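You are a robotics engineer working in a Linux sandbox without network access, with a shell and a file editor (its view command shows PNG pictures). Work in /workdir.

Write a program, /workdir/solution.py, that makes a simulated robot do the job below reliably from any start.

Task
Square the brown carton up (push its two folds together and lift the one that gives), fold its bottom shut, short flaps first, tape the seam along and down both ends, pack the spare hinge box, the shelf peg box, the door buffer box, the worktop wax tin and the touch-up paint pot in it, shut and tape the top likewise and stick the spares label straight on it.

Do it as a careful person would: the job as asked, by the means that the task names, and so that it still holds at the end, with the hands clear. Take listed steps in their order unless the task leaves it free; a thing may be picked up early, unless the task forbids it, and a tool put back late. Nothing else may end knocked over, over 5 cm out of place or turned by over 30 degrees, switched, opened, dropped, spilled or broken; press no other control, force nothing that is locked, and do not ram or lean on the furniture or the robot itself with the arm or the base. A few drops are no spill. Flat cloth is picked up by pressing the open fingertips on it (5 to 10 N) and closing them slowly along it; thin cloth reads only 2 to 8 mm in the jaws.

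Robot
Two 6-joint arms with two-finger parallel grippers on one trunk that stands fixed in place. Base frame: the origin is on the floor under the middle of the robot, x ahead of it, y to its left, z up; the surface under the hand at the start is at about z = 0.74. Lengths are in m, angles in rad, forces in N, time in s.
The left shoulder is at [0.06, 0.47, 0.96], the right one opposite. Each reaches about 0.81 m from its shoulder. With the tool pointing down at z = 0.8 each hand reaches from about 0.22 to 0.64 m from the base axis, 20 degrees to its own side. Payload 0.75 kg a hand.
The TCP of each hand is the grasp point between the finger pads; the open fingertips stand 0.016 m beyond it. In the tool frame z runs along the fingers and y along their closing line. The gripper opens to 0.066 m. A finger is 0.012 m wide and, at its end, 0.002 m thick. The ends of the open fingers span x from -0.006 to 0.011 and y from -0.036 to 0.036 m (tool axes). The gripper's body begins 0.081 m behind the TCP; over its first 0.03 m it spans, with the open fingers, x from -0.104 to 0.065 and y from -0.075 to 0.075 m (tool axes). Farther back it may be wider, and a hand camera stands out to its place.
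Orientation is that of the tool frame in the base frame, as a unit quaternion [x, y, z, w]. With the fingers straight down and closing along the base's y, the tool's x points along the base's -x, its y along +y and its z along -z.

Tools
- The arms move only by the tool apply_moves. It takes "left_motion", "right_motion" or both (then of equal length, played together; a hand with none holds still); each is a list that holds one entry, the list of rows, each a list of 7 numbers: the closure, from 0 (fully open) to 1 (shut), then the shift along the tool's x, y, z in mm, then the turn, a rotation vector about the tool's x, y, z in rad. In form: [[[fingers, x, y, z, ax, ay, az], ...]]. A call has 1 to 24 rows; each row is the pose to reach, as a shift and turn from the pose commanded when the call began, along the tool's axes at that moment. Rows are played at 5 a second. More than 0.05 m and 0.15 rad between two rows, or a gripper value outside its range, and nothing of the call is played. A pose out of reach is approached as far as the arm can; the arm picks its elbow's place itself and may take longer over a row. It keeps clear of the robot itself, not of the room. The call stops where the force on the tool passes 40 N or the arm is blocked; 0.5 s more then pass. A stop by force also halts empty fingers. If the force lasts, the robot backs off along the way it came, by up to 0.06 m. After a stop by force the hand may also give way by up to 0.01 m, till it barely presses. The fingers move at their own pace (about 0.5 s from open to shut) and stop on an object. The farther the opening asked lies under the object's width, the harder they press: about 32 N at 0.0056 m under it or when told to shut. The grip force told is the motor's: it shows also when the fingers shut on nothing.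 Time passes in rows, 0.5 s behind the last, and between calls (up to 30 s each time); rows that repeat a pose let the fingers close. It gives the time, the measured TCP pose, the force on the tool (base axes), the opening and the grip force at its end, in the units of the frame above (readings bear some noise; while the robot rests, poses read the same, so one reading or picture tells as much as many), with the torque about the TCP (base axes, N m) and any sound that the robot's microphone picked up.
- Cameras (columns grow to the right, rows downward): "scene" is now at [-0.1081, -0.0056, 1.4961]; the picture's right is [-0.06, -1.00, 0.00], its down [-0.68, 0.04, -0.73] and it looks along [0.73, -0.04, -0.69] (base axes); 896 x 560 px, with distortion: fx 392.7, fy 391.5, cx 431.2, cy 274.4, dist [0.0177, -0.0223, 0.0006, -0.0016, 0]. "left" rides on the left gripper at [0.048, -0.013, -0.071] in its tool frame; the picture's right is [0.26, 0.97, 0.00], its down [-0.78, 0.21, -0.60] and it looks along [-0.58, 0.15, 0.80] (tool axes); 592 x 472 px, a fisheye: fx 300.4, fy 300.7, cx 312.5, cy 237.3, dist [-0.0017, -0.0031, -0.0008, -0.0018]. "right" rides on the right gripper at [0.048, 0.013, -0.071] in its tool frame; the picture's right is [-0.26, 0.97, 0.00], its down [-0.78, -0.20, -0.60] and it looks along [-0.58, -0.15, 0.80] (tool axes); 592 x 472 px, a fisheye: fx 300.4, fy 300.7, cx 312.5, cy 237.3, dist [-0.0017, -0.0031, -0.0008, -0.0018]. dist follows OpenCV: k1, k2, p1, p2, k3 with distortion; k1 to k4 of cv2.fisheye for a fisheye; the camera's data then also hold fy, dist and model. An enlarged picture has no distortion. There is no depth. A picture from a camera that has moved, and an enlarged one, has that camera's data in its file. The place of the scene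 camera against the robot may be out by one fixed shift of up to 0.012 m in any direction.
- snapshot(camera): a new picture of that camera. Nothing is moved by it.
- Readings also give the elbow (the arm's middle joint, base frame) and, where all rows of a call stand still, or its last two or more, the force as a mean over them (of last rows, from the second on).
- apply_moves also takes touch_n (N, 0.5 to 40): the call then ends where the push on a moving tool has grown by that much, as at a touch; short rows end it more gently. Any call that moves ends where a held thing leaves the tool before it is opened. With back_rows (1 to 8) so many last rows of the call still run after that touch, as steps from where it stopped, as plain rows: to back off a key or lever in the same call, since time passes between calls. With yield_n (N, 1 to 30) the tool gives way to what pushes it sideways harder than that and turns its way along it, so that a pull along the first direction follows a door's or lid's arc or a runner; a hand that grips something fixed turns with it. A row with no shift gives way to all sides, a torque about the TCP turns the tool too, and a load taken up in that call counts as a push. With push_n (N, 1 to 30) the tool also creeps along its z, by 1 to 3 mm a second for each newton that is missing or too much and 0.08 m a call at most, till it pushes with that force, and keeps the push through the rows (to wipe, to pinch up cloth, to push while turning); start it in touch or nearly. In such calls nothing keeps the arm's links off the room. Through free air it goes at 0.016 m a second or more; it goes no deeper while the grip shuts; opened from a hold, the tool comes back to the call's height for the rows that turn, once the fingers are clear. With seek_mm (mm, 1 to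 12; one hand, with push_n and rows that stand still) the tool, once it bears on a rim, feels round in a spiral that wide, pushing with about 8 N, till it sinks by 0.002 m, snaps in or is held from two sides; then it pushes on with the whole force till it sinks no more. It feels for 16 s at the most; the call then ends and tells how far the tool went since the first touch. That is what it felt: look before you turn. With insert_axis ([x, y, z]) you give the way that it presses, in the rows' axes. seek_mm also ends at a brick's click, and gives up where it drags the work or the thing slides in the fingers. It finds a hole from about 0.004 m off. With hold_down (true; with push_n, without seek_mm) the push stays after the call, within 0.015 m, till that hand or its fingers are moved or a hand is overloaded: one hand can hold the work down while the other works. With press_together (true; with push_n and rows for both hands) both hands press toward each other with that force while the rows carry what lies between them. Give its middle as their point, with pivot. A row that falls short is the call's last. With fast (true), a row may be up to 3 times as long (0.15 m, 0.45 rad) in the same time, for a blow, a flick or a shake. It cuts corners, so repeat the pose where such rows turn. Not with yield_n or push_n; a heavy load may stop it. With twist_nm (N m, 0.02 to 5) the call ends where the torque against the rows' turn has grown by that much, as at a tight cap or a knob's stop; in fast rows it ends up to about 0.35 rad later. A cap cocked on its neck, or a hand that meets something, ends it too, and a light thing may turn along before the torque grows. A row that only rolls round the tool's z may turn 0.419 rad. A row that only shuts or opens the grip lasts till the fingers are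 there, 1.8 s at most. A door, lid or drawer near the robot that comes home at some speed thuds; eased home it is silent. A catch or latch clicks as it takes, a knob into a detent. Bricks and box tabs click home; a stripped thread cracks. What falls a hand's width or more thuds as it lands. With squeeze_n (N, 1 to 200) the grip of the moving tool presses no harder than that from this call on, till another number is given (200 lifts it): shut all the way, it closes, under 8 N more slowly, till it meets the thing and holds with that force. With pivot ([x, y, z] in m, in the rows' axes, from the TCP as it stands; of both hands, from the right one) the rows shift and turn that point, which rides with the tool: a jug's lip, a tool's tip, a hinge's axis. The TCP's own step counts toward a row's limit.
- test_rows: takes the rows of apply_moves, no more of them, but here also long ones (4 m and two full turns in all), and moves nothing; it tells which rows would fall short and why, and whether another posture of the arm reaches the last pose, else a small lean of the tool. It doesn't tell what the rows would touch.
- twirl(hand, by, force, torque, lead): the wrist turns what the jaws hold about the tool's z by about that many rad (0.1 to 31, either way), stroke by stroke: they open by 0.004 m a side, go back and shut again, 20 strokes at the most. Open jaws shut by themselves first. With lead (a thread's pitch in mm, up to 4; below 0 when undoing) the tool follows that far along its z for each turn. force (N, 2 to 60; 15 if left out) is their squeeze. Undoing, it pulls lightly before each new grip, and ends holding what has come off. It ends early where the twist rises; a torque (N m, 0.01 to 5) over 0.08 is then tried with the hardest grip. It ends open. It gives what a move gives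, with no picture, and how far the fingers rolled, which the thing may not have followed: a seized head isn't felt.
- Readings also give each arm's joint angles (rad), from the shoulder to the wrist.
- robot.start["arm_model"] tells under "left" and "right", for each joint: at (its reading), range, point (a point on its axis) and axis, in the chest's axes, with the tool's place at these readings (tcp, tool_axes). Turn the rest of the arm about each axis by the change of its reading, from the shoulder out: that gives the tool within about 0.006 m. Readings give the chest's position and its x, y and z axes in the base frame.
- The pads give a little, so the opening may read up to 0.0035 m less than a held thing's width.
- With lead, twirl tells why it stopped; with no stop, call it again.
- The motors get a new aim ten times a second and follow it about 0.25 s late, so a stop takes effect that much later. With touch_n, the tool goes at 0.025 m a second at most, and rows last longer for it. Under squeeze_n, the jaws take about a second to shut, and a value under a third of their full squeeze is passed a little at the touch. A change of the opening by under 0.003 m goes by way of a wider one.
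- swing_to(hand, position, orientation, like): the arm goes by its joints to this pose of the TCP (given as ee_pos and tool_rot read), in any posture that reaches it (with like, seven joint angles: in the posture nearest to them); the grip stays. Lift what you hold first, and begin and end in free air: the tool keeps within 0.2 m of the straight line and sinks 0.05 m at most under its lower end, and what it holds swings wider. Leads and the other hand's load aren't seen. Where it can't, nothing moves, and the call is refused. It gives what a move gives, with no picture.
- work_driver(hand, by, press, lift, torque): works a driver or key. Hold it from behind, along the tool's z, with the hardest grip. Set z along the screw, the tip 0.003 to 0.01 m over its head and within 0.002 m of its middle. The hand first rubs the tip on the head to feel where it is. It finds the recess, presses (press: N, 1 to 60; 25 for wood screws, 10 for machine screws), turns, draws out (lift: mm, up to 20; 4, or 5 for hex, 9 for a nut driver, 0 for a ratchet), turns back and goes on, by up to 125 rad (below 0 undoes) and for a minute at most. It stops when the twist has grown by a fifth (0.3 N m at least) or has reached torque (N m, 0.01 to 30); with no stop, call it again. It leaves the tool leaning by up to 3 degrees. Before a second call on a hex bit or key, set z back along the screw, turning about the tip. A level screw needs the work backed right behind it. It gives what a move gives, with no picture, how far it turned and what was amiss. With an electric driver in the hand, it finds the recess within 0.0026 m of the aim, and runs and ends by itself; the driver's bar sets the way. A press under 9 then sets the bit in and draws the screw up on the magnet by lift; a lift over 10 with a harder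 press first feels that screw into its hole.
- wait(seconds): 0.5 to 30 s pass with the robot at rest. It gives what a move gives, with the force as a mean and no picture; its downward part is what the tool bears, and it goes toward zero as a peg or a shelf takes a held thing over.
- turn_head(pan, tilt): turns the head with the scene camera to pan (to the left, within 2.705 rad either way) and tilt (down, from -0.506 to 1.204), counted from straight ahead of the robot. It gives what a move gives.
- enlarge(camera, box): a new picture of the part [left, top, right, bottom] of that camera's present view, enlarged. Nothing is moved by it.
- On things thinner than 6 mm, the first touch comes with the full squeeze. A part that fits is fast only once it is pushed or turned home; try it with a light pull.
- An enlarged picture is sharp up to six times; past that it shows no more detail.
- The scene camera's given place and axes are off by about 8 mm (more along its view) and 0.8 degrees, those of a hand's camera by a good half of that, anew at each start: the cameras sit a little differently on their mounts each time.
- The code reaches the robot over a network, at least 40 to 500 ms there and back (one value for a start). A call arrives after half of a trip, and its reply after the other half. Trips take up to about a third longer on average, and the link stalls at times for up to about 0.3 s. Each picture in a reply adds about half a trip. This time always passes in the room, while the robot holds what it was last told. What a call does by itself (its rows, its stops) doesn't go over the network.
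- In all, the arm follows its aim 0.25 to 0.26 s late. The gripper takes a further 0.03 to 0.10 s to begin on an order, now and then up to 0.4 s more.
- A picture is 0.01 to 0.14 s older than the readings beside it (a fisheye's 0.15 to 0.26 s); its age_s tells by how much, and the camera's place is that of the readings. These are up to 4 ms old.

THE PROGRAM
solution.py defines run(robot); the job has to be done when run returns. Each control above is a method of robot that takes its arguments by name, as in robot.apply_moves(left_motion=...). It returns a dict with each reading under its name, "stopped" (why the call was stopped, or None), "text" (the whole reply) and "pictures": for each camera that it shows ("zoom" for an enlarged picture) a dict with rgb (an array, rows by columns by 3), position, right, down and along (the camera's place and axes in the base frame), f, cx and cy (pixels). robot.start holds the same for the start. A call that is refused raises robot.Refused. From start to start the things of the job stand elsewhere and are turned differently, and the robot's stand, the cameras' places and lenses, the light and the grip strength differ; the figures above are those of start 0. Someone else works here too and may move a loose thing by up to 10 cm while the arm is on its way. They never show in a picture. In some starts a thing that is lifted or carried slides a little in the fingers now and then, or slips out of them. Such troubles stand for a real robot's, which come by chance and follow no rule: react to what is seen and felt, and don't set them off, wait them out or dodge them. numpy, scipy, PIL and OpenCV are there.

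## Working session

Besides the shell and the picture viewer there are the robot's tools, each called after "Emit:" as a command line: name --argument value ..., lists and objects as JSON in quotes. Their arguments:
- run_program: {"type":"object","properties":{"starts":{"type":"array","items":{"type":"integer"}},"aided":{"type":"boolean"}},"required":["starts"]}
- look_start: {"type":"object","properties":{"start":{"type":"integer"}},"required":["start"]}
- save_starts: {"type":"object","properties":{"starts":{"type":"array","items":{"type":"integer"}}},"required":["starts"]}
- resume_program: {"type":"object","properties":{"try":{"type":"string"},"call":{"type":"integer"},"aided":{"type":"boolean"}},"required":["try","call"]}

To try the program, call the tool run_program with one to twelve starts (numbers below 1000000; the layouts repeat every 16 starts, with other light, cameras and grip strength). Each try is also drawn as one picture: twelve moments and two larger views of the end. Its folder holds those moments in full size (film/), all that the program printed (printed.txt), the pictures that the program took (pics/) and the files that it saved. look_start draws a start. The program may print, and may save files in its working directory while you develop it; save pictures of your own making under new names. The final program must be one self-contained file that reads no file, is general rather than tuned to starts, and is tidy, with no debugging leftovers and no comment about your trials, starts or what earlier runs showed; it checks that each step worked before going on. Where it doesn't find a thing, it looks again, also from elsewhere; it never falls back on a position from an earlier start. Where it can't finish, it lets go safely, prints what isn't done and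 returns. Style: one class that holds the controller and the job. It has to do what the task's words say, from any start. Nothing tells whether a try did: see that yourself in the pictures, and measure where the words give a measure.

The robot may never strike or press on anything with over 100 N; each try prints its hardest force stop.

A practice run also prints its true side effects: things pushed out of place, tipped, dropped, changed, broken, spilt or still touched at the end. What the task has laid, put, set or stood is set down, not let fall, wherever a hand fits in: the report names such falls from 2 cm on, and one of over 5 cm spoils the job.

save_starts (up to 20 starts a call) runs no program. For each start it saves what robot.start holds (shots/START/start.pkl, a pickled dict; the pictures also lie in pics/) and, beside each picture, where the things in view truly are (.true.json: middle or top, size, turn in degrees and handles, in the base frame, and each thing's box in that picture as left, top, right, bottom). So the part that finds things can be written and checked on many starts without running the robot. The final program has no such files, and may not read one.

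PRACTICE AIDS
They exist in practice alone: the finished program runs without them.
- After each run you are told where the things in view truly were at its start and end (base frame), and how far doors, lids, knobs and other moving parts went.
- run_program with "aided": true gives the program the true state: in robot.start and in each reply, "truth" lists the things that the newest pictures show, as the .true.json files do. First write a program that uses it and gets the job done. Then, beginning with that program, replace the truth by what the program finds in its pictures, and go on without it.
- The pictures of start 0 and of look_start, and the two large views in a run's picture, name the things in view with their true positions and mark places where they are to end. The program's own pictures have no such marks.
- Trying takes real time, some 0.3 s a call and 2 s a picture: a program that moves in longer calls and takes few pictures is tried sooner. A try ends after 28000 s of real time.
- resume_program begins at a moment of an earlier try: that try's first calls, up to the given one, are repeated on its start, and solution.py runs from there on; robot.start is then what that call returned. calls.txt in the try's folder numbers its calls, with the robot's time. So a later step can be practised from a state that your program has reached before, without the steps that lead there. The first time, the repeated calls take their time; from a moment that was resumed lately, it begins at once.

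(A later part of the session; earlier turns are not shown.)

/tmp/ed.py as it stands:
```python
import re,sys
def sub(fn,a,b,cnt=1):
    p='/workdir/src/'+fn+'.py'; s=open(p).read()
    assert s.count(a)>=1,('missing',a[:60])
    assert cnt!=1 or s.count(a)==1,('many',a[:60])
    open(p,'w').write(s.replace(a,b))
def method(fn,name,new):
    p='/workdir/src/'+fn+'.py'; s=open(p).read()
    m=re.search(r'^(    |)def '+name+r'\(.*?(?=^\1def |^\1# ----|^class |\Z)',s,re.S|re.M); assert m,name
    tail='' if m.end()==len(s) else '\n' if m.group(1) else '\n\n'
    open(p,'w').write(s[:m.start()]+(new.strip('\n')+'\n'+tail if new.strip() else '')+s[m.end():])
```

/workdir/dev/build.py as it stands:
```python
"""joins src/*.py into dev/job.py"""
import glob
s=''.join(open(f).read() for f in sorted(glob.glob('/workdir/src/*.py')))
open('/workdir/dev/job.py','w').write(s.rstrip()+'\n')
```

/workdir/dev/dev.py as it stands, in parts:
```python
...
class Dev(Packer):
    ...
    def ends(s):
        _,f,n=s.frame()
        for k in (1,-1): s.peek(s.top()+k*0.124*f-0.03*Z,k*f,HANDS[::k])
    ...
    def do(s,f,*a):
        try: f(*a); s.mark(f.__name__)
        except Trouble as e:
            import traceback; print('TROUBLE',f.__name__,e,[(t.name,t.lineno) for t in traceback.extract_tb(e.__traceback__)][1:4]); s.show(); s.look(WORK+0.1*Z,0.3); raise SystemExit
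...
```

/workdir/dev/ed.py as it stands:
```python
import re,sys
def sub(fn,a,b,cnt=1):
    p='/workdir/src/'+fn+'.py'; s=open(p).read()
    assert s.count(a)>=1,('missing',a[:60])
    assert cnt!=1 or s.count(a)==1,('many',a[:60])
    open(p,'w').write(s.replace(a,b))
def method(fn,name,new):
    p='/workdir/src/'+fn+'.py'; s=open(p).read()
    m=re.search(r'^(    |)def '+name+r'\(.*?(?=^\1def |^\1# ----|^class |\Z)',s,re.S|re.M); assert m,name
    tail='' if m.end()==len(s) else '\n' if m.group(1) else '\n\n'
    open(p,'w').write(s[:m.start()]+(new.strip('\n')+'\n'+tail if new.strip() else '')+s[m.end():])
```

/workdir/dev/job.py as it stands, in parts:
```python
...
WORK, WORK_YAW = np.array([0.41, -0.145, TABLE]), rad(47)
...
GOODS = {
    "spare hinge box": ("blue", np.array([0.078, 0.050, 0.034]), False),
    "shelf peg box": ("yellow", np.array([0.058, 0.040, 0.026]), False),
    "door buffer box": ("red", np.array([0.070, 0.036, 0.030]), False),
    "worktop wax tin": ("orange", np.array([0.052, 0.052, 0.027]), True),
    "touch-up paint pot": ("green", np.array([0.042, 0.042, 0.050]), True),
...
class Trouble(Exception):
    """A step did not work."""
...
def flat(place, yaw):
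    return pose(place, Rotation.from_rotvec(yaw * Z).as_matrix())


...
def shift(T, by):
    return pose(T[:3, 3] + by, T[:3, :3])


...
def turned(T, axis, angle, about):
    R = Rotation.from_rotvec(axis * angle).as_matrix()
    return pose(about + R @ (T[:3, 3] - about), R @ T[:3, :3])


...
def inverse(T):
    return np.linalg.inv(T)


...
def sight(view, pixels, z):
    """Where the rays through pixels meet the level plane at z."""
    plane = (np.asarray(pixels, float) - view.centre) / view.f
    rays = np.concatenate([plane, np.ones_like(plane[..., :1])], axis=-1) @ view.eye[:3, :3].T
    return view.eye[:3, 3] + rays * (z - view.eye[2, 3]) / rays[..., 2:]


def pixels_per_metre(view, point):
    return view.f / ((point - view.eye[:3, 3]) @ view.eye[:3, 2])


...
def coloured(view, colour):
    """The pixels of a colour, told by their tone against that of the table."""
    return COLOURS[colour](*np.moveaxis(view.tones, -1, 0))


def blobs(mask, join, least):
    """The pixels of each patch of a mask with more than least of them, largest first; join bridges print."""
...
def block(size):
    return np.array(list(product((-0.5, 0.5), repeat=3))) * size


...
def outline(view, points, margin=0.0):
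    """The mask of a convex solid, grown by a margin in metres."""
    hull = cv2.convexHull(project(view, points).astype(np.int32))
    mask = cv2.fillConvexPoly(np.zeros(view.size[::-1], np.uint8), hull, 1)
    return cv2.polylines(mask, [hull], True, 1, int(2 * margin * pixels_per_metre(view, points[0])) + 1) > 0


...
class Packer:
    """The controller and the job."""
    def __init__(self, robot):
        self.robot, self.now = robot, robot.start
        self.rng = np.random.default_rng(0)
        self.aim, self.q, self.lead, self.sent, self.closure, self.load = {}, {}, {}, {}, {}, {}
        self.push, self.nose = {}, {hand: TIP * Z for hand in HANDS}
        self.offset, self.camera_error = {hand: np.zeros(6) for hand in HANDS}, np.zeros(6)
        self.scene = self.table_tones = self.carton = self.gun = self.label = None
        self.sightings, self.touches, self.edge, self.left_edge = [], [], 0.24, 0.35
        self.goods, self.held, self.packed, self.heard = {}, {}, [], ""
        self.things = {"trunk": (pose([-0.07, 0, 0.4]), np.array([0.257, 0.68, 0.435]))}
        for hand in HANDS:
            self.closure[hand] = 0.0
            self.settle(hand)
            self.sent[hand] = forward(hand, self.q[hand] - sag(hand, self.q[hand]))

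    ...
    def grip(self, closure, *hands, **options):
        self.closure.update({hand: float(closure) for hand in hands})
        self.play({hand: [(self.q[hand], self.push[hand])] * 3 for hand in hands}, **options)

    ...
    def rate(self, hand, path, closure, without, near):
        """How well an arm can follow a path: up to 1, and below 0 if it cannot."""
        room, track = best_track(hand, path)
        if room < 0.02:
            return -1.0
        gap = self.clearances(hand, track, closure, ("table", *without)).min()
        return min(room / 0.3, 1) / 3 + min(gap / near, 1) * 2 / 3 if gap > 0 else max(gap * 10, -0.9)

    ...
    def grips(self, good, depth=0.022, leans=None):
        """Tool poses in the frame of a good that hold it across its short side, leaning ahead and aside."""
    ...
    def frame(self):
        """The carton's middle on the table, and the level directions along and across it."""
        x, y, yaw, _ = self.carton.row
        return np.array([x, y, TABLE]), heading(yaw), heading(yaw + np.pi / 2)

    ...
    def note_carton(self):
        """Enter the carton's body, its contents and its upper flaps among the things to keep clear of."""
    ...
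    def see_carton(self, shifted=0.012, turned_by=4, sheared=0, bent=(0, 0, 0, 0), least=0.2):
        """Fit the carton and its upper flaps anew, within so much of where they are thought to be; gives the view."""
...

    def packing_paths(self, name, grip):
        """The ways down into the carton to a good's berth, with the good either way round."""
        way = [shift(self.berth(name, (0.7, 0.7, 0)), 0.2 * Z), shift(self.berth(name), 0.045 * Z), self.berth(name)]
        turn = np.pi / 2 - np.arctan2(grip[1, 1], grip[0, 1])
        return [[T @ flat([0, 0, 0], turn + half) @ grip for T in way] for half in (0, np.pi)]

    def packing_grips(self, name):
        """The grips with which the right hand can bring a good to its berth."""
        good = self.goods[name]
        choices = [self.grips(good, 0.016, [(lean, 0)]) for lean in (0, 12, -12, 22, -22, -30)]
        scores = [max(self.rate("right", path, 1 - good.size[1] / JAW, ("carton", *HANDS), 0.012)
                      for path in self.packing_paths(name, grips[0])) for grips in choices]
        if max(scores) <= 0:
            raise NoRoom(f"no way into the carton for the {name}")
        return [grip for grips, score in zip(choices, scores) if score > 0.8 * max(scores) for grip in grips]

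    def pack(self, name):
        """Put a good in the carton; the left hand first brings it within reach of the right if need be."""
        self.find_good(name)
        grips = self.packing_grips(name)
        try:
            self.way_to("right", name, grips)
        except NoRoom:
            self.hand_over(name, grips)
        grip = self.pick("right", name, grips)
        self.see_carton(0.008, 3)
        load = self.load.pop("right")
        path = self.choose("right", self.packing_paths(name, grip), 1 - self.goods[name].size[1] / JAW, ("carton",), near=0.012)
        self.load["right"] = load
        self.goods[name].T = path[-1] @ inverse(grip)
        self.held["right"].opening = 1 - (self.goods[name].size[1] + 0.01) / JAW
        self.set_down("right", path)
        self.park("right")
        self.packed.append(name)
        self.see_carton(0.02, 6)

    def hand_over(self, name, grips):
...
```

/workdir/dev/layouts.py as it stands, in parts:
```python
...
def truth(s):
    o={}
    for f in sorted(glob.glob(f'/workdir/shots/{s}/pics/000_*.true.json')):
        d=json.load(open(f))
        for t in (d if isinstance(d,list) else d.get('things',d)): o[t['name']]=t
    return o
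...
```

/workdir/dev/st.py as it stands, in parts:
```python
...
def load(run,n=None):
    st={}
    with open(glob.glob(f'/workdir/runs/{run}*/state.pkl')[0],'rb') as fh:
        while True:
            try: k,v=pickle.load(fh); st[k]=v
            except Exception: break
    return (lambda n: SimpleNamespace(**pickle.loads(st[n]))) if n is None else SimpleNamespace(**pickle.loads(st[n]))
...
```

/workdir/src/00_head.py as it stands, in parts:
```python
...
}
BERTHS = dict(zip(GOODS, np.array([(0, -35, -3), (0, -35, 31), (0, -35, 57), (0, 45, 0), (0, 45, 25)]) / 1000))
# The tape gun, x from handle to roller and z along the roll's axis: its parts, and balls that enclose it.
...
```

Emit:
resume_program --try "112_start13" --call 571 --aided true

```text
start 13: the program ran to its end; ended at 1285 s after 3 calls; force stops 0; side effects: none; picture: runs/114_start13/film.png
truly, at the start (base frame, m): brown carton middle [0.487, -0.142, 0.742], turned -112.0 degrees; spare hinge box middle [0.392, 0.192, 0.757], turned 100.0 degrees; brown carton inside top [0.445, -0.126, 0.828], turned -112.0 degrees; shelf peg box middle [0.338, 0.027, 0.753], turned -52.0 degrees; door buffer box middle [0.494, 0.179, 0.755], turned -62.0 degrees; worktop wax tin middle [0.37, 0.286, 0.753], turned -118.0 degrees; touch-up paint pot middle [0.48, 0.069, 0.765], turned -167.0 degrees; spares label middle [0.609, 0.121, 0.815], turned -94.0 degrees; brown carton left bottom flap middle [0.416, -0.076, 0.749], turned to 0.0 degrees (shut 90.0, open 0.0); brown carton front bottom flap middle [0.399, -0.107, 0.742], turned to 0.0 degrees (shut 90.0, open 0.0); brown carton back bottom flap middle [0.337, -0.265, 0.752], turned to 0.0 degrees (shut 90.0, open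 0.0); brown carton left wall middle [0.499, -0.109, 0.749], turned to 2.0 degrees (shut 90.0, open 0.0); label feeder middle [0.635, 0.119, 0.777], turned -94.0 degrees; brown carton back wall middle [0.424, -0.3, 0.752], turned to 178.0 degrees (shut 90.0, open 0.0); brown carton left top flap middle [0.583, -0.143, 0.749], turned to 0.0 degrees (shut 90.0, open 0.0); brown carton front top flap middle [0.574, -0.177, 0.742], turned to 0.0 degrees (shut 90.0, open 0.0)
truly, at the end (base frame, m): brown carton middle [0.358, -0.108, 0.792], turned 8.0 degrees; spare hinge box middle [0.389, -0.227, 0.762], turned -81.0 degrees; brown carton inside top [0.371, -0.194, 0.748], turned 8.0 degrees; shelf peg box middle [0.392, -0.227, 0.793], turned 98.0 degrees; door buffer box middle [0.392, -0.234, 0.821], turned -83.0 degrees; worktop wax tin middle [0.37, 0.286, 0.753], turned -118.0 degrees; touch-up paint pot middle [0.561, 0.278, 0.765], turned -169.0 degrees; spares label middle [0.609, 0.121, 0.815], turned -94.0 degrees; brown carton back top flap middle [0.391, -0.311, 0.872], turned to -47.4 degrees (shut 90.0, open 0.0)
truly, parts that move: brown carton left bottom flap turns from 90 (shut) to 0 (open) degrees: 0 at the start, 0 to 92.5 on the way, 89.9 at the end; brown carton front bottom flap turns from 90 (shut) to 0 (open) degrees: 0 at the start, 0 to 90.4 on the way, 90.2 at the end; brown carton back bottom flap turns from 90 (shut) to 0 (open) degrees: 0 at the start, 0 to 90.4 on the way, 90.1 at the end; brown carton left wall turns from 90 (shut) to 0 (open) degrees: 2 at the start, 2 to 88.7 on the way, 88.7 at the end; brown carton back wall turns from 90 (shut) to 0 (open) degrees: 178 at the start, 91.3 to 178 on the way, 91.3 at the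 end; brown carton left top flap turns from 90 (shut) to 0 (open) degrees: 0 at the start, -0.2 to 0 on the way, -0.2 at the end; brown carton front top flap turns from 90 (shut) to 0 (open) degrees: 0 at the start, -85 to 2 on the way, -42.1 at the end; brown carton right bottom flap turns from 90 (shut) to 0 (open) degrees: 95.4 at the start, 89.9 to 95.4 on the way, 89.9 at the end
[572] C 0.373 -0.193 8 91 f0.32 e1,1,-0 wNone t90 |1/- -45/- -2/- -56/-47
TROUBLE pack no way into the carton for the worktop wax tin [('pack', 1756), ('packing_grips', 1750)]
[573]  | l [0.297 0.501 1.079] e[-3.4  1.2 -0.6] 0.4d F[-1. -0.  0.] g53.3 | r [ 0.258 -0.659  1.1  ] e[-1.5  0.8 -0. ] 0.2d F[ 1. -1.  2.] g45.6
```

```bash
cd /workdir; cat dev/st.py; sed -n '/^def hand_balls/,/^def /p' src/10_geom.py; cat src/50_goods.py
```

```text
import sys,glob,pickle; sys.path.insert(0,'/workdir/dev')
from dev import *
def load(run,n=None):
    st={}
    with open(glob.glob(f'/workdir/runs/{run}*/state.pkl')[0],'rb') as fh:
        while True:
            try: k,v=pickle.load(fh); st[k]=v
            except Exception: break
    return (lambda n: SimpleNamespace(**pickle.loads(st[n]))) if n is None else SimpleNamespace(**pickle.loads(st[n]))
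def views(run):
    d=glob.glob(f'/workdir/runs/{run}*')[0]; out={}
    pics=[(json.load(open(j)),j[:-5]+'.png') for j in sorted(glob.glob(d+'/pics/*zoom.json'),key=lambda f:int(f.split('/')[-1].split('_')[0]))]; k=0
    with open(d+'/views.pkl','rb') as fh:
        while True:
            try: v=pickle.load(fh)
            except Exception: break
            while abs(pics[k][0]['f']-v.f)>0.06 or abs(pics[k][0]['cx']-v.centre[0])>0.06 or abs(pics[k][0]['cy']-v.centre[1])>0.06: k+=1
            v.file=pics[k][1]; k+=1; out[v.n]=v
    return out
def fill(v):
    v.rgb=cv2.imread(v.file)[...,::-1].copy(); v.fields={}; v.tones=tones(v.rgb)-v.table
    solid=cv2.morphologyEx(coloured(v,"dark").astype(np.uint8),cv2.MORPH_OPEN,np.ones((9,9))); v.hidden=cv2.dilate(solid,np.ones((9,9)))>0
    return v
def hand_balls(closure):
    """The gripper as balls (x, y, z, radius) in the tool frame."""
    g = JAW / 2 * (1 - closure)
    pairs = [(0.002, g + 0.002, 0.009, 0.007), (0.002, g + 0.007, -0.012, 0.012), (0, g + 0.012, -0.035, 0.018),
             (0, g + 0.014, -0.062, 0.024), (0, 0.047, -0.108, 0.031)]
    middle = [(0, 0, -0.11, 0.036), (0.05, 0, -0.08, 0.017), (-0.05, 0, -0.125, 0.022), (-0.083, 0, -0.108, 0.03),
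              (0, 0, -0.155, 0.036), (0, 0, -HAND, 0.042)]
    return np.array([(x, k * y, z, r) for x, y, z, r in pairs for k in (1, -1)] + middle)


def finger_ends(T, gap=JAW):

    # ---- the goods ----

    def grips(self, good, depth=0.022, leans=None):
        """Tool poses in the frame of a good that hold it across its short side, leaning ahead and aside."""
        leans = leans or [(lean, aside) for aside in (0, 14, -14) for lean in (0, 15, -15, 30, -30, 42, -42, 52, -52)]
        yaws = rad(np.arange(0, 360, 20)) if good.round else (0, np.pi)
        height = max(good.size[2] / 2 - depth, 0.007 - good.size[2] / 2)
        grips = [(along(tip(height * Z, dipped(heading(yaw), 90 - lean), heading(yaw + np.pi / 2)), [-0.003, 0, 0]), yaw, aside)
                 for lean, aside in leans for yaw in yaws]
        return [turned(T, heading(yaw), rad(aside), height * Z) for T, yaw, aside in grips]

    def way_to(self, hand, name, grips):
        """The way down to a good by the best of some grips, and the closure of the jaws for it."""
        good = self.goods[name]
        opening = max(0, 1 - (good.size[1] + 0.018) / JAW)
        paths = [[shift(T, 0.045 * Z), T] for T in (good.T @ grip for grip in grips)]
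        return self.choose(hand, paths, opening, (name, *HANDS), near=0.012), opening

    def pick(self, hand, name, grips):
        """Lift a good by the best of some grips; gives the grip."""
        good = self.goods[name]
        (above, T), opening = self.way_to(hand, name, grips)
        self.closure[hand] = opening
        self.travel(hand, [above, T])
        if not still_there(self.look(good.T[:3, 3], 0.1), GOODS[name][0], put(good.T, good.corners)):
            raise Trouble(f"the {name} has moved")
        for height in (good.size[2] / 2, 0):
            self.go(hand, shift(T, height * Z), step=0.008)
            if self.lag(hand)[2] > 0.005:
                raise Trouble(f"the fingers came down on the {name}")
        self.grip(1, hand)
        if abs(self.gap(hand) + 0.0015 - good.size[1]) > 0.006:
            self.grip(opening, hand)
            raise Trouble(f"the {name} is not in the jaws")
        grip = inverse(good.T) @ T
        del self.things[name]
        self.held[hand] = SimpleNamespace(name=name, home=T, opening=opening)
        self.load[hand] = (0.8, np.array([[*inverse(grip)[:3, 3], np.linalg.norm(good.size[:2]) / 2]]))
        self.go(hand, above, step=0.015)
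        return grip

    def set_down(self, hand, path):
        """Bring what a hand holds along a path to rest, let go, and go back the same way."""
        self.travel(hand, path)
        if self.gap(hand) < 0.01:
            raise Slip(f"the {self.held[hand].name} has slipped out")
        self.go(hand, path[1:-1] + [shift(path[-1], 0.012 * Z)], step=0.015)
        self.go(hand, shift(path[-1], -0.002 * Z), step=0.004)
        del self.load[hand]
        self.grip(self.held.pop(hand).opening, hand)
        self.go(hand, path[-2::-1], step=0.015)

    def free_spots(self, name, xs, ys):
        """Places on the table with room for a good and for fingers round it, the roomiest first."""
        spots = np.array([(x, y, TABLE + self.goods[name].size[2] / 2) for y in ys for x in xs
                          if x > self.edge + 0.05 and y < self.left_edge - 0.045])
        room = np.min([box_distance(*box, spots) for other, box in self.things.items() if other != name], axis=0)
        order = np.argsort(-np.minimum(room, 0.085), kind="stable")
        return spots[order[room[order] > 0.05]][:12]

    def shift_good(self, hand, name, goals):
        """Carry a good to one of some poses on the table."""
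        good = self.goods[name]
        grip = self.pick(hand, name, self.grips(good))
        goals = [T @ grip for T in goals]
        balls = self.load.pop(hand)
        try:
            path = self.choose(hand, [[shift(T, 0.045 * Z), T] for T in goals], self.held[hand].opening, near=0.012)
        finally:
            self.load[hand] = balls
        good.T = path[-1] @ inverse(grip)
        self.set_down(hand, path)
        self.things[name] = (good.T, good.size / 2)

    def free_good(self, name):
        """Draw a good away from its neighbours with a fingertip on its top."""
        good = self.find_good(name)
        middle, near = good.T[:3, 3], np.arange(-0.06, 0.061, 0.015)
        touches = [resting(tip(middle, dipped(heading(yaw), dip), roll * heading(yaw + np.pi / 2)), middle[2] + good.size[2] / 2, 0)
                   for dip, yaw, roll in product((75, 60, 45), rad([45, -45, 90, 0, -90]), (1, -1))]
        hand = "left" if middle[1] > 0.03 else "right"
        path = self.choose(hand, [[shift(T, 0.04 * Z), T, shift(T, spot - middle), shift(T, spot - middle + 0.04 * Z)]
                                  for spot in self.free_spots(name, middle[0] + near, middle[1] + near)[:4] for T in touches],
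                           1, (name,), near=0.008)
        self.closure[hand] = 1.0
        self.travel(hand, path)
        self.go(hand, [path[1], *path[1:], path[3]], step=0.006, push=np.outer([0, -5, -5, 0, 0], Z))
        self.park(hand)

    def clear_away(self, name):
        """Stand a good to the left of where the carton is worked on."""

        def places(xs, ys):
            return [flat(spot, yaw) for spot in self.free_spots(name, xs, ys) for yaw in rad(np.arange(0, 360, 45))]

        good = self.find_good(name)
        if good.T[1, 3] - good.size[0] / 2 > 0.1:
            return
        try:
            self.way_to("left", name, self.grips(good))
        except NoRoom:
            self.park("left")
            self.shift_good("right", name, places(np.arange(0.27, 0.44, 0.02), (0.04, 0.02, 0.06, 0, 0.08, -0.02)))
            self.park("right")
            self.find_good(name)
        self.shift_good("left", name, places(np.arange(0.28, 0.62, 0.02), np.arange(0.19, 0.47, 0.02)))

    def clear_table(self):
        """Clear all goods away, from the left on; one that is hemmed in waits for the others."""
        waiting = sorted((name for name in GOODS if name not in self.packed), key=lambda name: -self.goods[name].T[1, 3])
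        for turn in range(4):
            for name in list(waiting):
                with suppress(NoRoom):
                    if turn > 1:
                        self.free_good(name)
                    self.attempt(self.clear_away, name)
                    waiting.remove(name)
        self.park()
```

```bash
cd /workdir; cat >> dev/st.py <<'E'
def packer(run,n):
    p=Packer.__new__(Packer); p.__dict__.update(vars(load(run,n))); return p
E
cat > /tmp/b1.py <<'E'
import sys; sys.path.insert(0,'/workdir/dev')
from st import *
p=packer('112_start13',571); name='worktop wax tin'; good=p.goods[name]
for x,n in ((0,45),(0,52),(10,45),(20,45),(35,38)):
    job.BERTHS[name]=np.array([x,n,0])/1000
    for tw in (0,20,-20,35,-35):
        o=[]
        for lean in (0,12,-12,22,-22,-30,30):
            g=p.grips(good,0.016,[(lean,0)])[0]; best=-1
            for path in p.packing_paths(name,g):
                path=[turned(T,Z,rad(tw),(T@inverse(g))[:3,3]) for T in path]
                best=max(best,p.rate('right',path,1-good.size[1]/JAW,('carton',*HANDS),0.012))
            o.append(round(best,2))
        print(x,n,tw,o)
E
OMP_NUM_THREADS=1 python3 /tmp/b1.py
```

```text
0 45 0 [np.float64(-0.14), np.float64(-0.09), np.float64(-0.03), np.float64(-0.16), np.float64(-0.21), np.float64(-0.31), np.float64(-0.31)]
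0 45 20 [np.float64(-0.11), np.float64(-0.08), np.float64(-0.05), np.float64(-0.12), np.float64(-0.17), np.float64(-0.27), np.float64(-0.17)]
0 45 -20 [np.float64(-0.11), np.float64(-0.08), np.float64(-0.05), np.float64(-0.12), np.float64(-0.17), np.float64(-0.27), np.float64(-0.17)]
0 45 35 [np.float64(-0.07), np.float64(-0.11), np.float64(-0.17), np.float64(-0.24), np.float64(-0.28), np.float64(-0.29), np.float64(-0.27)]
0 45 -35 [np.float64(-0.07), np.float64(-0.11), np.float64(-0.17), np.float64(-0.24), np.float64(-0.28), np.float64(-0.29), np.float64(-0.27)]
0 52 0 [np.float64(-0.19), np.float64(-0.09), np.float64(-0.03), np.float64(-0.2), np.float64(-0.22), np.float64(-0.28), np.float64(-0.31)]
0 52 20 [np.float64(-0.16), np.float64(-0.08), np.float64(0.34), np.float64(-0.08), np.float64(-0.12), np.float64(-0.2), np.float64(-0.16)]
0 52 -20 [np.float64(-0.16), np.float64(-0.08), np.float64(0.34), np.float64(-0.08), np.float64(-0.12), np.float64(-0.2), np.float64(-0.16)]
0 52 35 [np.float64(-0.12), np.float64(-0.04), np.float64(-0.1), np.float64(-0.17), np.float64(-0.21), np.float64(-0.29), np.float64(-0.25)]
0 52 -35 [np.float64(-0.12), np.float64(-0.04), np.float64(-0.1), np.float64(-0.17), np.float64(-0.21), np.float64(-0.29), np.float64(-0.25)]
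10 45 0 [np.float64(-0.14), np.float64(-0.09), np.float64(-0.03), np.float64(-0.16), np.float64(-0.21), np.float64(-0.31), np.float64(-0.25)]
10 45 20 [np.float64(-0.11), np.float64(-0.04), np.float64(-0.1), np.float64(-0.18), np.float64(-0.23), np.float64(-0.29), np.float64(-0.27)]
10 45 -20 [np.float64(-0.11), np.float64(-0.09), np.float64(-0.01), np.float64(-0.18), np.float64(-0.17), np.float64(-0.27), np.float64(-0.15)]
10 45 35 [np.float64(-0.07), np.float64(-0.13), np.float64(-0.18), np.float64(-0.24), np.float64(-0.28), np.float64(-0.29), np.float64(-0.27)]
10 45 -35 [np.float64(-0.07), np.float64(-0.04), np.float64(-0.09), np.float64(-0.14), np.float64(-0.18), np.float64(-0.23), np.float64(-0.2)]
20 45 0 [np.float64(-0.14), np.float64(-0.09), np.float64(-0.03), np.float64(-0.15), np.float64(-0.21), np.float64(-0.31), np.float64(-0.15)]
20 45 20 [np.float64(-0.11), np.float64(-0.05), np.float64(-0.11), np.float64(-0.18), np.float64(-0.23), np.float64(-0.32), np.float64(-0.27)]
20 45 -20 [np.float64(-0.11), np.float64(-0.09), np.float64(-0.03), np.float64(-0.21), np.float64(-0.21), np.float64(-0.27), np.float64(-0.25)]
20 45 35 [np.float64(-0.07), np.float64(-0.13), np.float64(-0.18), np.float64(-0.24), np.float64(-0.28), np.float64(-0.29), np.float64(-0.27)]
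20 45 -35 [np.float64(-0.07), np.float64(-0.09), np.float64(0.37), np.float64(-0.09), np.float64(-0.08), np.float64(-0.13), np.float64(-0.1)]
35 38 0 [np.float64(-0.09), np.float64(0.37), np.float64(-0.07), np.float64(-0.12), np.float64(-0.21), np.float64(-0.29), np.float64(-0.22)]
35 38 20 [np.float64(-0.06), np.float64(-0.12), np.float64(-0.18), np.float64(-0.16), np.float64(-0.22), np.float64(-0.3), np.float64(-0.31)]
35 38 -20 [np.float64(-0.06), np.float64(-0.09), np.float64(-0.03), np.float64(-0.16), np.float64(-0.22), np.float64(-0.3), np.float64(-0.3)]
35 38 35 [np.float64(-0.11), np.float64(-0.16), np.float64(-0.24), np.float64(-0.2), np.float64(-0.21), np.float64(-0.21), np.float64(-0.19)]
35 38 -35 [np.float64(-0.02), np.float64(-0.09), np.float64(-0.01), np.float64(-0.2), np.float64(-0.09), np.float64(-0.18), np.float64(-0.19)]
```

```bash
cd /workdir; cat src/40_eyes.py; grep -n -A3 '^def ' src/20_vision.py | grep -v '^--' | grep -E 'def |"""' | cut -d- -f2- | cut -c1-170; sed -n '/^def fit_outline/,/^def /p;/^def still_there/,/^def /p;/^def blobs/,/^def /p;/^def fit_good/,/^def /p' src/20_vision.py
```

```text
    # ---- looking ----

    def look(self, middle, half):
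        """An enlarged view of what lies within half of a point."""
        correction = nudge(self.camera_error, WORK)
        whole = SimpleNamespace(**{**vars(self.scene), "eye": correction @ self.scene.eye})
        middle = np.asarray(middle, float)
        size = np.minimum(half * pixels_per_metre(whole, middle) * np.array([1, 0.8]), np.divide(whole.size, 2))
        centre = np.clip(project(whole, middle), size, whole.size - size)
        box = np.r_[centre - size, centre + size].round().astype(int).tolist()
        picture = self.call("enlarge", camera="scene", box=box)["pictures"]["zoom"]
        view = view_of(picture)
        view.eye, view.rgb, view.fields = correction @ view.eye, picture["rgb"], {}
        view.tones = tones(view.rgb) - self.table_tones
        solid = cv2.morphologyEx(coloured(view, "dark").astype(np.uint8), cv2.MORPH_OPEN, np.ones((9, 9)))
        view.hidden = cv2.dilate(solid, np.ones((9, 9))) > 0
        return view

    def park(self, *hands):
        for hand in hands or HANDS:
            if np.linalg.norm(self.aim[hand][:3, 3] - PARKS[hand]) > 0.01:
                self.travel(hand, tool(PARKS[hand], -Z, Y))

    def face_table(self):
        self.things["leaflet"] = (pose([0.85, -0.3, 0.9]), np.array([0.27, 0.4, 0.2]))
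        self.things["unseen"] = (pose([0.5, 0, TABLE]), np.array([0.5, 1, 0.08]))
        self.park()
        self.call("turn_head", pan=-0.22, tilt=0.9)
        picture = self.call("snapshot", camera="scene")["pictures"]["scene"]
        self.scene = view_of(picture)
        spots = np.mgrid[0.35:0.55:0.01, -0.5:0.3:0.01, TABLE:1].reshape(3, -1).T
        self.table_tones = np.median(sample(tones(picture["rgb"]), project(self.scene, spots)), axis=0)

    def showing(self, hand, low, high, least_dip):
        """A free pose, between two heights, in which the camera sees both fingertips, if there is one."""
        side, eye = 1 if hand == "left" else -1, self.scene.eye[:3, 3]
        for _ in range(3000):
            x, y, z, dip, yaw, roll = self.rng.uniform([self.edge + 0.04, -0.15, low, least_dip, -120, -120],
                                                       [0.55, self.left_edge - 0.05 if side > 0 else 0.6, high, 90, 30, 120])
            T = tip([x, side * y, z], dipped(heading(rad(side * yaw)), dip), heading(rad(side * yaw + 90)))
            T = resting(turned(T, T[:3, 2], rad(roll), T[:3, 3]), z)
            room, track = best_track(hand, [shift(T, 0.05 * Z), T])
            if room > 0.3 and (self.clearances(hand, track, 0).min(axis=0)[1:] > 0.025).all():
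                middles, radii = arm_balls(hand, track[-1:], hand_balls(0)[4:])
                rays = np.array([unit(end - eye) for end in finger_ends(T)])
                apart = np.linalg.norm(np.cross(middles[0, :, None] - eye, rays), axis=-1) - radii[:, None]
                if apart.min() > 0.012 and (middles[0, :, 2] - radii).min() > TABLE + 0.012:
                    return T

    def calibrate(self, count, touch):
        """Show the fingertips to the camera, in the air or on the table, and find its errors and those of the joints."""
        for k, hand in enumerate(HANDS):
            self.grip(0, hand)
            shown = sum(arm == k for arm, _ in self.touches) if touch else 0
            for _ in range(2 * count):
                T = self.showing(hand, *((TABLE, TABLE, 65) if touch else (0.85, 1.02, 15))) if shown < count else None
                if T is None:
                    break
                self.travel(hand, [shift(T, 0.05 * Z), T] if touch else T)
                with suppress(Trouble):
                    if touch and self.touch_table(hand, T):
                        self.touches.append((k, self.joints(hand) - self.offset[hand]))
                view = self.look(T[:3, 3], 0.11)
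                marks = finger_marks(view, self.at(hand), self.gap(hand))
                view = SimpleNamespace(eye=inverse(nudge(self.camera_error, WORK)) @ view.eye, f=view.f, centre=view.centre)
                self.sightings += [(k, self.joints(hand) - self.offset[hand], view, *mark) for mark in marks]
                if touch:
                    self.go(hand, shift(T, 0.05 * Z))
                shown += bool(marks)
            self.park(hand)
        errors, misfit = fit_errors(self.sightings, self.touches)
        if misfit > 0.002 or len(self.sightings) < 20:
            raise Trouble("the arms and the camera do not agree")
        self.camera_error = errors[12:]
        for hand, offset in zip(HANDS, errors.reshape(3, 6)):
            self.offset[hand], self.q[hand] = offset, self.q[hand] + offset - self.offset[hand]
            self.aim[hand] = forward(hand, self.q[hand])

    def touch_table(self, hand, T):
        self.go(hand, shift(T, 0.01 * Z), step=0.015)
        for depth in (0.004, 0.009, 0.014):
            self.go(hand, shift(T, -depth * Z), step=0.0025)
            if self.lag(hand)[2] > 0.003:
                return True
        return False

    def survey(self):
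        """Find everything on the table."""
        self.park()
        self.find_furniture()
        for name in GOODS:
            if name not in self.packed:
                self.find_good(name)
        self.find_label()
        self.find_gun()
        self.find_carton()
        self.things.pop("unseen", None)

    def find_furniture(self):
        """The table's near and left edges, and the leaflet that stands at its back."""
        view = self.look([0.5, -0.1, TABLE], 0.7)
        spots = np.mgrid[0.2:0.42:0.002, -0.6:0.3:0.01, TABLE:1].transpose(1, 2, 3, 0)[:, :, 0]
        wood = (np.abs(sample(view.tones, project(view, spots))) < [0.12, 0.15, 0.2]).all(axis=-1)
        self.edge = np.median(spots[np.cumsum(wood - 0.5, axis=0).argmin(axis=0), 0, 0])
        spots = np.mgrid[0.36:0.75:0.01, 0.335:0.55:0.005, TABLE:1].transpose(1, 2, 3, 0)[:, :, 0]
        strips = np.median(sample(view.tones, project(view, spots)), axis=0)
        self.left_edge = spots[0, np.argmax(np.r_[np.abs(strips[3:] - strips[:-3]).max(axis=1), 1] > 0.06), 1] + 0.01
        feet = [sight(view, pixels, TABLE) for pixels in blobs(coloured(view, "white"), 3, 300)]
        feet = [p[(p[:, 0] > 0.4) & (p[:, 0] < 0.85) & (np.abs(p[:, 1] + 0.25) < 0.45)] for p in feet]
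        feet = [p for p in feet if len(p) > 300 and np.ptp(p[:, 1]) > 0.22]
        if feet:
            points = min(feet, key=lambda p: p[:, 0].min())
            depths = {yaw: points @ heading(yaw) for yaw in rad(np.arange(-40, 41))}
            yaw = max(depths, key=lambda yaw: (depths[yaw] < depths[yaw].min() + 0.015).sum())
            local = put(inverse(flat([0, 0, 0], yaw)), points[depths[yaw] < depths[yaw].min() + 0.02])
            middle = put(flat([0, 0, 0], yaw), [local[:, 0].min() + 0.1, (local[:, 1].min() + local[:, 1].max()) / 2, 0.87])
            self.things["leaflet"] = (flat(middle, yaw), np.array([0.1, np.ptp(local[:, 1]) / 2 + 0.005, 0.13]))

    def search(self, name, colour, z, fit, half):
        """Look for a thing where it was last seen, then at each patch of its colour, then with the arms away."""
        for attempt in range(3):
            if attempt == 0 and name in self.things:
                places = [self.things[name][0][:3, 3]]
            else:
                if attempt == 2:
                    self.park()
                view = self.look([0.48, -0.12, TABLE], 0.66)
                patches = blobs(coloured(view, colour), 3, (0.012 * pixels_per_metre(view, WORK)) ** 2)
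                places = [sight(view, pixels.mean(axis=0), z) for pixels in patches]
                places = [p for p in places if self.edge - 0.03 < p[0] < 0.8 and -0.8 < p[1] < 0.6
                          and box_distance(*self.things["leaflet"], p) > 0][:4]
            for place in places:
                view = self.look(place, half)
                scale = pixels_per_metre(view, place)
                for pixels in blobs(coloured(view, colour), 0.005 * scale, (0.015 * scale) ** 2)[:3]:
                    found = fit(view, pixels, sight(view, pixels.mean(axis=0), z))
                    if found is not None:
                        return found
        raise Trouble(f"the {name} is not to be seen")

    def find_good(self, name):
        colour, size, is_round = GOODS[name]
        solid = drum(size[0], size[2]) if is_round else block(size)

        def fit(view, pixels, middle):
            whole, best, least = with_print(view, pixels, pixels_per_metre(view, middle)), None, 0.003
            for order in ([0, 1, 2], [0, 2, 1], [1, 2, 0]):
                corners, upright = solid[:, order], is_round and order[2] == 2
                starts = [flat([*middle[:2], TABLE + size[order[2]] / 2], k * np.pi / 4) for k in range(1 if upright else 4)]
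                T, misfit = fit_outline([(view, np.eye(4), whole, corners)], starts, LEVEL_DOUBT)
                if misfit < least:
                    best, least = SimpleNamespace(T=T, size=size[order], corners=corners, round=upright), misfit - 0.001
                if least < 0.0003:
                    break
            return best

        good = self.goods[name] = self.search(name, colour, TABLE + size[2] / 2, fit, 0.13)
        self.things[name] = (good.T, good.size / 2)
        return good

    def find_label(self):
        """The label on its feeder; its x axis points into the feeder."""

        def fit(view, pixels, middle):
            starts = [flat(middle, yaw) for yaw in (-0.5, 0, 0.5)]
            T, misfit = fit_outline([(view, np.eye(4), pixels, block(LABEL))], starts, LEVEL_DOUBT)
            return flat(T[:3, 3], wrap(yaw_of(T), np.pi)) if misfit < 0.003 else None

        self.label = self.search("label feeder", "white", TABLE + 0.075, fit, 0.15)
        self.things["label feeder"] = (along(self.label, [0.0145, 0, -0.037]), np.array([0.0715, 0.06, 0.039]))

    def find_gun(self):
        def fit(view, pixels, middle):
            scale = pixels_per_metre(view, middle)
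            blue = blobs(coloured(view, "bluish"), 2, (0.03 * scale) ** 2)
            away = [sight(view, part.mean(axis=0), middle[2]) - middle for part in blue]
            hubs, handles = ([k for k, d in enumerate(away) if near < np.linalg.norm(d) < far] for near, far in ((0, 0.06), (0.09, 0.17)))
            if hubs and handles:
                parts = [(pixels, drum(0.106, 0.05) + ROLL), (blue[hubs[0]], drum(0.072, 0) + ROLL + 0.024 * Z),
                         (blue[handles[0]], block([0.124, 0.02, 0.03]) + HANDLE)]
                start = along(flat(middle, np.arctan2(*-away[handles[0]][1::-1]) - 0.2), -ROLL * [1, 1, 0])
                T, misfit = fit_outline([(view, np.eye(4), *part) for part in parts], [start], LEVEL_DOUBT)
                return T if misfit < 0.003 else None

        self.gun = self.search("tape gun", "tape", TABLE + 0.029, fit, 0.24)
        self.note_gun()

    def note_gun(self):
        for name, (middle, half) in GUN_PARTS.items():
            self.things[name] = (along(self.gun, middle), np.array(half))
5:def view_of(picture):
11:def project(view, points):
16:def sight(view, pixels, z):
    """Where the rays through pixels meet the level plane at z."""
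23:def pixels_per_metre(view, point):
27:def sample(image, pixels):
    """The values of an image at pixels; zero outside it."""
35:def tones(rgb):
    """Logarithms of red over green, of blue over green and of green."""
41:def coloured(view, colour):
    """The pixels of a colour, told by their tone against that of the table."""
46:def blobs(mask, join, least):
    """The pixels of each patch of a mask with more than least of them, largest first; join bridges print."""
55:def with_print(view, pixels, scale):
    """The pixels of a coloured thing with its white stripes and its shaded rim."""
64:def extent(pixels):
    """How far a set of pixels reaches in each direction of the compass."""
69:def block(size):
73:def drum(diameter, height, count=36):
78:def fit_outline(sights, starts, doubt):
    """The pose, within doubt of one of the starts, at which convex parts have the outlines seen, and the misfit.
95:def outline(view, points, margin=0.0):
    """The mask of a convex solid, grown by a margin in metres."""
102:def still_there(view, colour, points):
    """Whether a colour fills what shows of the outline of a solid, and keeps within it."""
110:def edge_field(view, blur):
    """Nearness to an edge, faint or strong, as harmonics of the edge's direction."""
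125:def edge_support(view, lines, blur=1.0):
    """For short lines in the room (..., 2, 3), how well each lies on an edge of the picture: about 0 to 1."""
135:def fit_edges(view, model, start, spread, tries=1500):
    """The parameters, within spread of start, that lay the lines of model best on the picture's edges.
157:def dashes(edges, length=0.012):
    """Edges cut into short lines."""
163:def rims(faces):
167:def unhidden(view, points, faces):
    """Which points the camera sees past some parallelograms."""
175:def finger_marks(view, T, gap):
    """The fingertips that show as dark wedges near where they should: their places on the tool and in the picture."""
199:def fit_errors(sightings, touches):
    """The errors of both arms' joints and of the camera's place, from fingertips seen and touches on the table."""
220:def carton_faces(upper, lower):
    """The outer and inner faces of the walls, then of the upper and the lower flaps, each far, left, near, right.
243:def carton_points(points, rows, height):
    """Model points in the room for each row (x, y, yaw, angle); with no height of its middle, the carton lies."""
254:def carton_lines(view, faces, row, height, only=slice(None)):
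    """The edges of the faces, or only of some, that the camera can see."""
260:def fit_carton(view, faces, row, height, spread):
    """Where the carton is, within spread of row, and how well its edges that no arm hides fit there."""
269:def fit_flap(view, carton, row, k, spread):
    """The bend of an upper flap, within spread degrees of what it is thought to be."""
    def fit(bend):
280:def edge_fit(view, lines, least=30, blur=1):
    """The mean support of the lines that no arm hides; few lines count for less."""
def blobs(mask, join, least):
    """The pixels of each patch of a mask with more than least of them, largest first; join bridges print."""
    mask = cv2.morphologyEx(mask.astype(np.uint8), cv2.MORPH_OPEN, np.ones((2, 2), np.uint8), anchor=(1, 1))
    size = int(join) + 1
    _, labels = cv2.connectedComponents(cv2.dilate(mask, np.ones((size, size), np.uint8)))
    counts = np.bincount(labels[mask > 0], minlength=1)
    return [np.argwhere((labels == k) & (mask > 0))[:, ::-1] - 0.5 for k in np.argsort(-counts) if counts[k] > least]


def with_print(view, pixels, scale):
def fit_outline(sights, starts, doubt):
    """The pose, within doubt of one of the starts, at which convex parts have the outlines seen, and the misfit.

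    A sight is a view, the pose of whatever carries the thing, and the pixels and the corners of one part.
    """
    sights = [(view, T, extent(pixels) + 0.5, corners) for view, T, pixels, corners in sights]

    def misses(x, start):
        S = start @ nudge(x * doubt)
        return np.concatenate([(extent(project(view, put(T @ S, corners))) - wanted) * 1000
                               / pixels_per_metre(view, (T @ S)[:3, 3]) for view, T, wanted, corners in sights] + [x])

    fits = [(least_squares(misses, np.zeros(6), loss="cauchy", args=(start,), max_nfev=40), start) for start in starts]
    best, start = min(fits, key=lambda pair: pair[0].cost)
    return start @ nudge(best.x * doubt), np.percentile(np.abs(best.fun[:-6]), 70) / 1000


def outline(view, points, margin=0.0):
def still_there(view, colour, points):
    """Whether a colour fills what shows of the outline of a solid, and keeps within it."""
    mask = cv2.morphologyEx(coloured(view, colour).astype(np.uint8), cv2.MORPH_OPEN, np.ones((3, 3))) > 0
    inside, around = outline(view, points), outline(view, points, 0.02) & ~outline(view, points, 0.004)
    missing = 0.4 * (inside & ~view.hidden).sum() - (inside & mask).sum()
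    return max(missing, (around & mask).sum()) < 0.04 * inside.sum()


def edge_field(view, blur):
```

```bash
cd /workdir; python3 - <<'E'
import sys; sys.path.insert(0,'dev')
from ed import *
sub('00_head','[(0, -35, -3), (0, -35, 31), (0, -35, 57), (0, 45, 0), (0, 45, 25)]','[(0, -35, -3), (0, 45, -3), (0, -35, 31), (0, -33, 61), (0, 45, 23)]')
sub('30_motion','''self.goods, self.held, self.packed, self.heard = {}, {}, [], ""''','''self.goods, self.held, self.packed, self.heard, self.drift = {}, {}, [], "", 0.0''')
method('80_pack','packing_paths','''
    def packing_paths(self, name, grip):
        """The ways down into the carton to a good's berth, with the good either way round."""
        berth = shift(self.berth(name), -self.drift * self.frame()[1])
        way = [shift(self.berth(name, (0.7, 0.7, 0)), 0.2 * Z), shift(berth, 0.045 * Z), berth]
        turn = np.pi / 2 - np.arctan2(grip[1, 1], grip[0, 1])
        return [[T @ flat([0, 0, 0], turn + half) @ grip for T in way] for half in (0, np.pi)]
''')
sub('80_pack','''        self.packed.append(name)
        self.see_carton(0.02, 6)
''','''        self.check_berth(name)

    def check_berth(self, name):
        """See that a good stands at its berth, by the far and right edges of its top, and aim better for the next."""
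        view, (colour, size, _) = self.see_carton(0.02, 6), GOODS[name]
        berth, (_, f, n) = self.berth(name), self.frame()
        scale = pixels_per_metre(view, berth[:3, 3])
        for pixels in blobs(coloured(view, colour) & outline(view, put(berth, block(size)), 0.02), 0.005 * scale, (0.015 * scale) ** 2):
            top = sight(view, pixels, berth[2, 3] + size[2] / 2) - berth[:3, 3]
            ahead, aside = np.percentile(top @ f, 99.5) - size[1] / 2, np.percentile(top @ n, 0.5) + size[0] / 2
            print('berth', ahead, aside)
            if max(abs(ahead), abs(aside)) < 0.014:
                self.drift += 0.6 * ahead
                self.packed.append(name)
                return self.note_carton()
        raise Trouble(f"the {name} is not at its place in the carton")
''')
E
cat > /tmp/b1.py <<'E'
import sys; sys.path.insert(0,'/workdir/dev')
from st import *
p=packer('112_start13',477); p.drift=0
for name in GOODS:
    good=p.goods[name]; o=[]
    for lean in (0,12,-12,22,-22,-30,30):
        g=p.grips(good,0.016,[(lean,0)])[0]
        o.append(round(float(max(p.rate('right',path,1-good.size[1]/JAW,('carton',*HANDS),0.012) for path in p.packing_paths(name,g))),2))
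    print(name,o); p.packed.append(name); p.note_carton()
E
OMP_NUM_THREADS=1 python3 /tmp/b1.py
```

```text
spare hinge box [-0.02, 1.0, -0.06, 1.0, -0.26, -0.22, 1.0]
shelf peg box [-0.16, -0.07, -0.04, 1.0, -0.23, -0.29, 0.95]
door buffer box [1.0, 1.0, 1.0, 1.0, -0.11, -0.21, 1.0]
worktop wax tin [1.0, 1.0, 1.0, 1.0, 0.67, -0.14, 1.0]
touch-up paint pot [1.0, 1.0, 1.0, 1.0, 0.84, -0.09, 0.98]
```

```bash
cd /workdir; python3 - <<'E'
import sys; sys.path.insert(0,'dev')
from ed import *
sub('80_pack','(0, 12, -12, 22, -22, -30)','(0, 12, -12, 22, -22, 30)')
E
cat > solution.py <<'E'
import sys; sys.path.insert(0,'/workdir/dev')
from dev import *
def run(robot):
    s=Dev(robot,('112_start13',477)); s.see_carton(0.01,3); s.drift=0.0
    for n in GOODS: s.do(s.pack,n); print({k:(np.round(inverse(s.berth(n))@np.r_[s.truth[k]['centre'],1],3)[:3],s.truth[k].get('tilt')) for k in [n] if k in s.truth})
    s.do(s.slide,WORK,WORK_YAW); s.do(s.shut_short_flaps); s.do(s.slide,WORK,WORK_YAW); s.do(s.shut_long_flaps)
    s.do(s.tape_seam); print(s.heard); s.ends(); s.do(s.slide,(0.42,-0.12),0); s.do(s.stick_label); s.see_carton()
E
```

```text
(no output)
```

Emit:
resume_program --try "112_start13" --call 477 --aided true

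```text
start 13: the program ran to its end; ended at 1846 s after 333 calls; force stops 0; side effects: none; picture: runs/115_start13/film.png
truly, at the start (base frame, m): brown carton middle [0.487, -0.142, 0.742], turned -112.0 degrees; spare hinge box middle [0.392, 0.192, 0.757], turned 100.0 degrees; brown carton inside top [0.445, -0.126, 0.828], turned -112.0 degrees; shelf peg box middle [0.338, 0.027, 0.753], turned -52.0 degrees; door buffer box middle [0.494, 0.179, 0.755], turned -62.0 degrees; worktop wax tin middle [0.37, 0.286, 0.753], turned -118.0 degrees; touch-up paint pot middle [0.48, 0.069, 0.765], turned -167.0 degrees; spares label middle [0.609, 0.121, 0.815], turned -94.0 degrees; brown carton left bottom flap middle [0.416, -0.076, 0.749], turned to 0.0 degrees (shut 90.0, open 0.0); brown carton front bottom flap middle [0.399, -0.107, 0.742], turned to 0.0 degrees (shut 90.0, open 0.0); brown carton back bottom flap middle [0.337, -0.265, 0.752], turned to 0.0 degrees (shut 90.0, open 0.0); brown carton left wall middle [0.499, -0.109, 0.749], turned to 2.0 degrees (shut 90.0, open 0.0); label feeder middle [0.635, 0.119, 0.777], turned -94.0 degrees; brown carton back wall middle [0.424, -0.3, 0.752], turned to 178.0 degrees (shut 90.0, open 0.0); brown carton left top flap middle [0.583, -0.143, 0.749], turned to 0.0 degrees (shut 90.0, open 0.0); brown carton front top flap middle [0.574, -0.177, 0.742], turned to 0.0 degrees (shut 90.0, open 0.0)
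truly, at the end (base frame, m): brown carton middle [0.425, -0.035, 0.792], turned -1.0 degrees; spares label middle [0.42, -0.075, 0.845], turned -90.0 degrees
truly, parts that move: brown carton left bottom flap turns from 90 (shut) to 0 (open) degrees: 0 at the start, 0 to 92.5 on the way, 89.7 at the end; brown carton front bottom flap turns from 90 (shut) to 0 (open) degrees: 0 at the start, 0 to 90.4 on the way, 90 at the end; brown carton back bottom flap turns from 90 (shut) to 0 (open) degrees: 0 at the start, 0 to 90.4 on the way, 90 at the end; brown carton left wall turns from 90 (shut) to 0 (open) degrees: 2 at the start, 2 to 88.7 on the way, 88.7 at the end; brown carton back wall turns from 90 (shut) to 0 (open) degrees: 178 at the start, 91.3 to 178 on the way, 91.3 at the end; brown carton left top flap turns from 90 (shut) to 0 (open) degrees: 0 at the start, -0.2 to 163.3 on the way, 94 at the end; brown carton front top flap turns from 90 (shut) to 0 (open) degrees: 0 at the start, -85 to 90.5 on the way, 90.4 at the end; brown carton right bottom flap turns from 90 (shut) to 0 (open) degrees: 95.4 at the start, 90.5 to 95.4 on the way, 90.5 at the end
] C 0.372 -0.194 8 91 f0.33 e0,-0,0 w88.7 t90 |1/0 -45/-42 -2/-0 -56/-
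[540] C 0.373 -0.195 8 91 f0.34 e1,-1,0 wNone t90 |1/- -45/- -2/- -56/-47
berth -0.00012284923566128342 -0.0041050660136268576
== pack [540]
{'shelf peg box': (array([-0.004, -0.002, -0.   ]), 0)}
[563] C 0.372 -0.193 8 91 f0.30 e0,1,-0 w88.7 t90 |1/0 -45/-42 -2/-0 -56/-
[571] C 0.373 -0.193 8 91 f0.32 e1,1,-0 wNone t90 |1/- -45/- -2/- -56/-47
berth -0.0005751530103686245 0.0008755094589231252
== pack [571]
{'door buffer box': (array([ 0.001, -0.005, -0.   ]), 0)}
[593] C 0.373 -0.193 8 91 f0.28 e0,1,0 w88.7 t90 |1/0 -45/-42 -2/-0 -56/-
[601] C 0.373 -0.193 8 91 f0.32 e1,1,-0 wNone t90 |1/- -45/- -2/- -56/-47
berth 0.0031496025940944694 -0.002038839002443251
== pack [601]
{'worktop wax tin': (array([-0.002, -0.006, -0.001]), 0)}
[623] C 0.373 -0.193 8 91 f0.28 e1,0,-0 w88.7 t90 |1/0 -45/-42 -2/-0 -56/-
[631] C 0.373 -0.193 8 91 f0.31 e1,0,-0 wNone t90 |1/- -45/- -2/- -56/-47
berth -0.000639976073035179 -0.0063462773790448
== pack [631]
{'touch-up paint pot': (array([-0.007, -0.003, -0.   ]), 0)}
[638] C 0.373 -0.193 8 91 f0.31 e1,0,-0 w88.7 t90 |1/- -45/-42 -2/- -56/-47
[648] C 0.411 -0.149 48 91 f0.31 e-1,0,1 wNone t90 |1/- -45/- -2/- -56/-
== slide [648]
[651] C 0.412 -0.150 48 91 f0.29 e0,-1,1 w88.7 t90 |1/0 -45/-42 -2/-0 -56/-
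[671] C 0.414 -0.150 48 91 f0.37 e-1,-1,0 wNone t90 |0/- -42/- 97/- -47/-
[674] C 0.414 -0.150 48 91 f0.34 e-1,-1,0 w88.7 t90 |0/0 -42/-42 97/94 -47/-
[688] C 0.411 -0.153 48 91 f0.36 e-2,-0,-0 wNone t90 |48/- -42/- 96/- -46/-
[701] C 0.402 -0.148 44 91 f0.36 e-2,0,-0 wNone t90 |100/- -42/- 97/- -46/-
== shut_short_flaps [701]
== slide [701]
[707] C 0.402 -0.148 44 91 f0.34 e-1,1,-0 w88.7 t90 |100/- -42/-42 97/94 -46/-46
[712] C 0.405 -0.150 46 90 f0.32 e-1,-2,2 w88.7 t90 |90/- 90/81 90/94 90/91
[717] C 0.403 -0.149 45 91 f0.34 e-2,-1,1 w88.7 t90 |90/100 90/88 90/95 92/91
== shut_long_flaps [717]
[731] C 0.403 -0.149 45 91 f0.32 e-2,-1,1 w88.6 t90 |90/100 90/88 90/95 90/91
[756] C 0.403 -0.148 44 91 f0.32 e-1,-1,0 wNone t90 |90/- 90/- 90/- 90/-
== tape_seam [756]
heard: rip, rip, ripheard: rip, ripheard: rip, snap, ripheard: snap
[771] C 0.402 -0.148 44 91 f0.28 e-2,-1,0 w88.7 t90 |90/100 90/90 90/95 90/90
[781] C 0.421 -0.119 -1 91 f0.35 e-4,3,0 wNone t90 |90/- 90/- 90/- 90/-
== slide [781]
[789] C 0.421 -0.119 -1 91 f0.24 e-4,3,-0 w88.7 t90 |90/100 90/90 90/95 90/90
== stick_label [809]
[810] C 0.421 -0.119 -1 91 f0.33 e-4,3,0 wNone t90 |90/- 90/- 90/- 90/-
```

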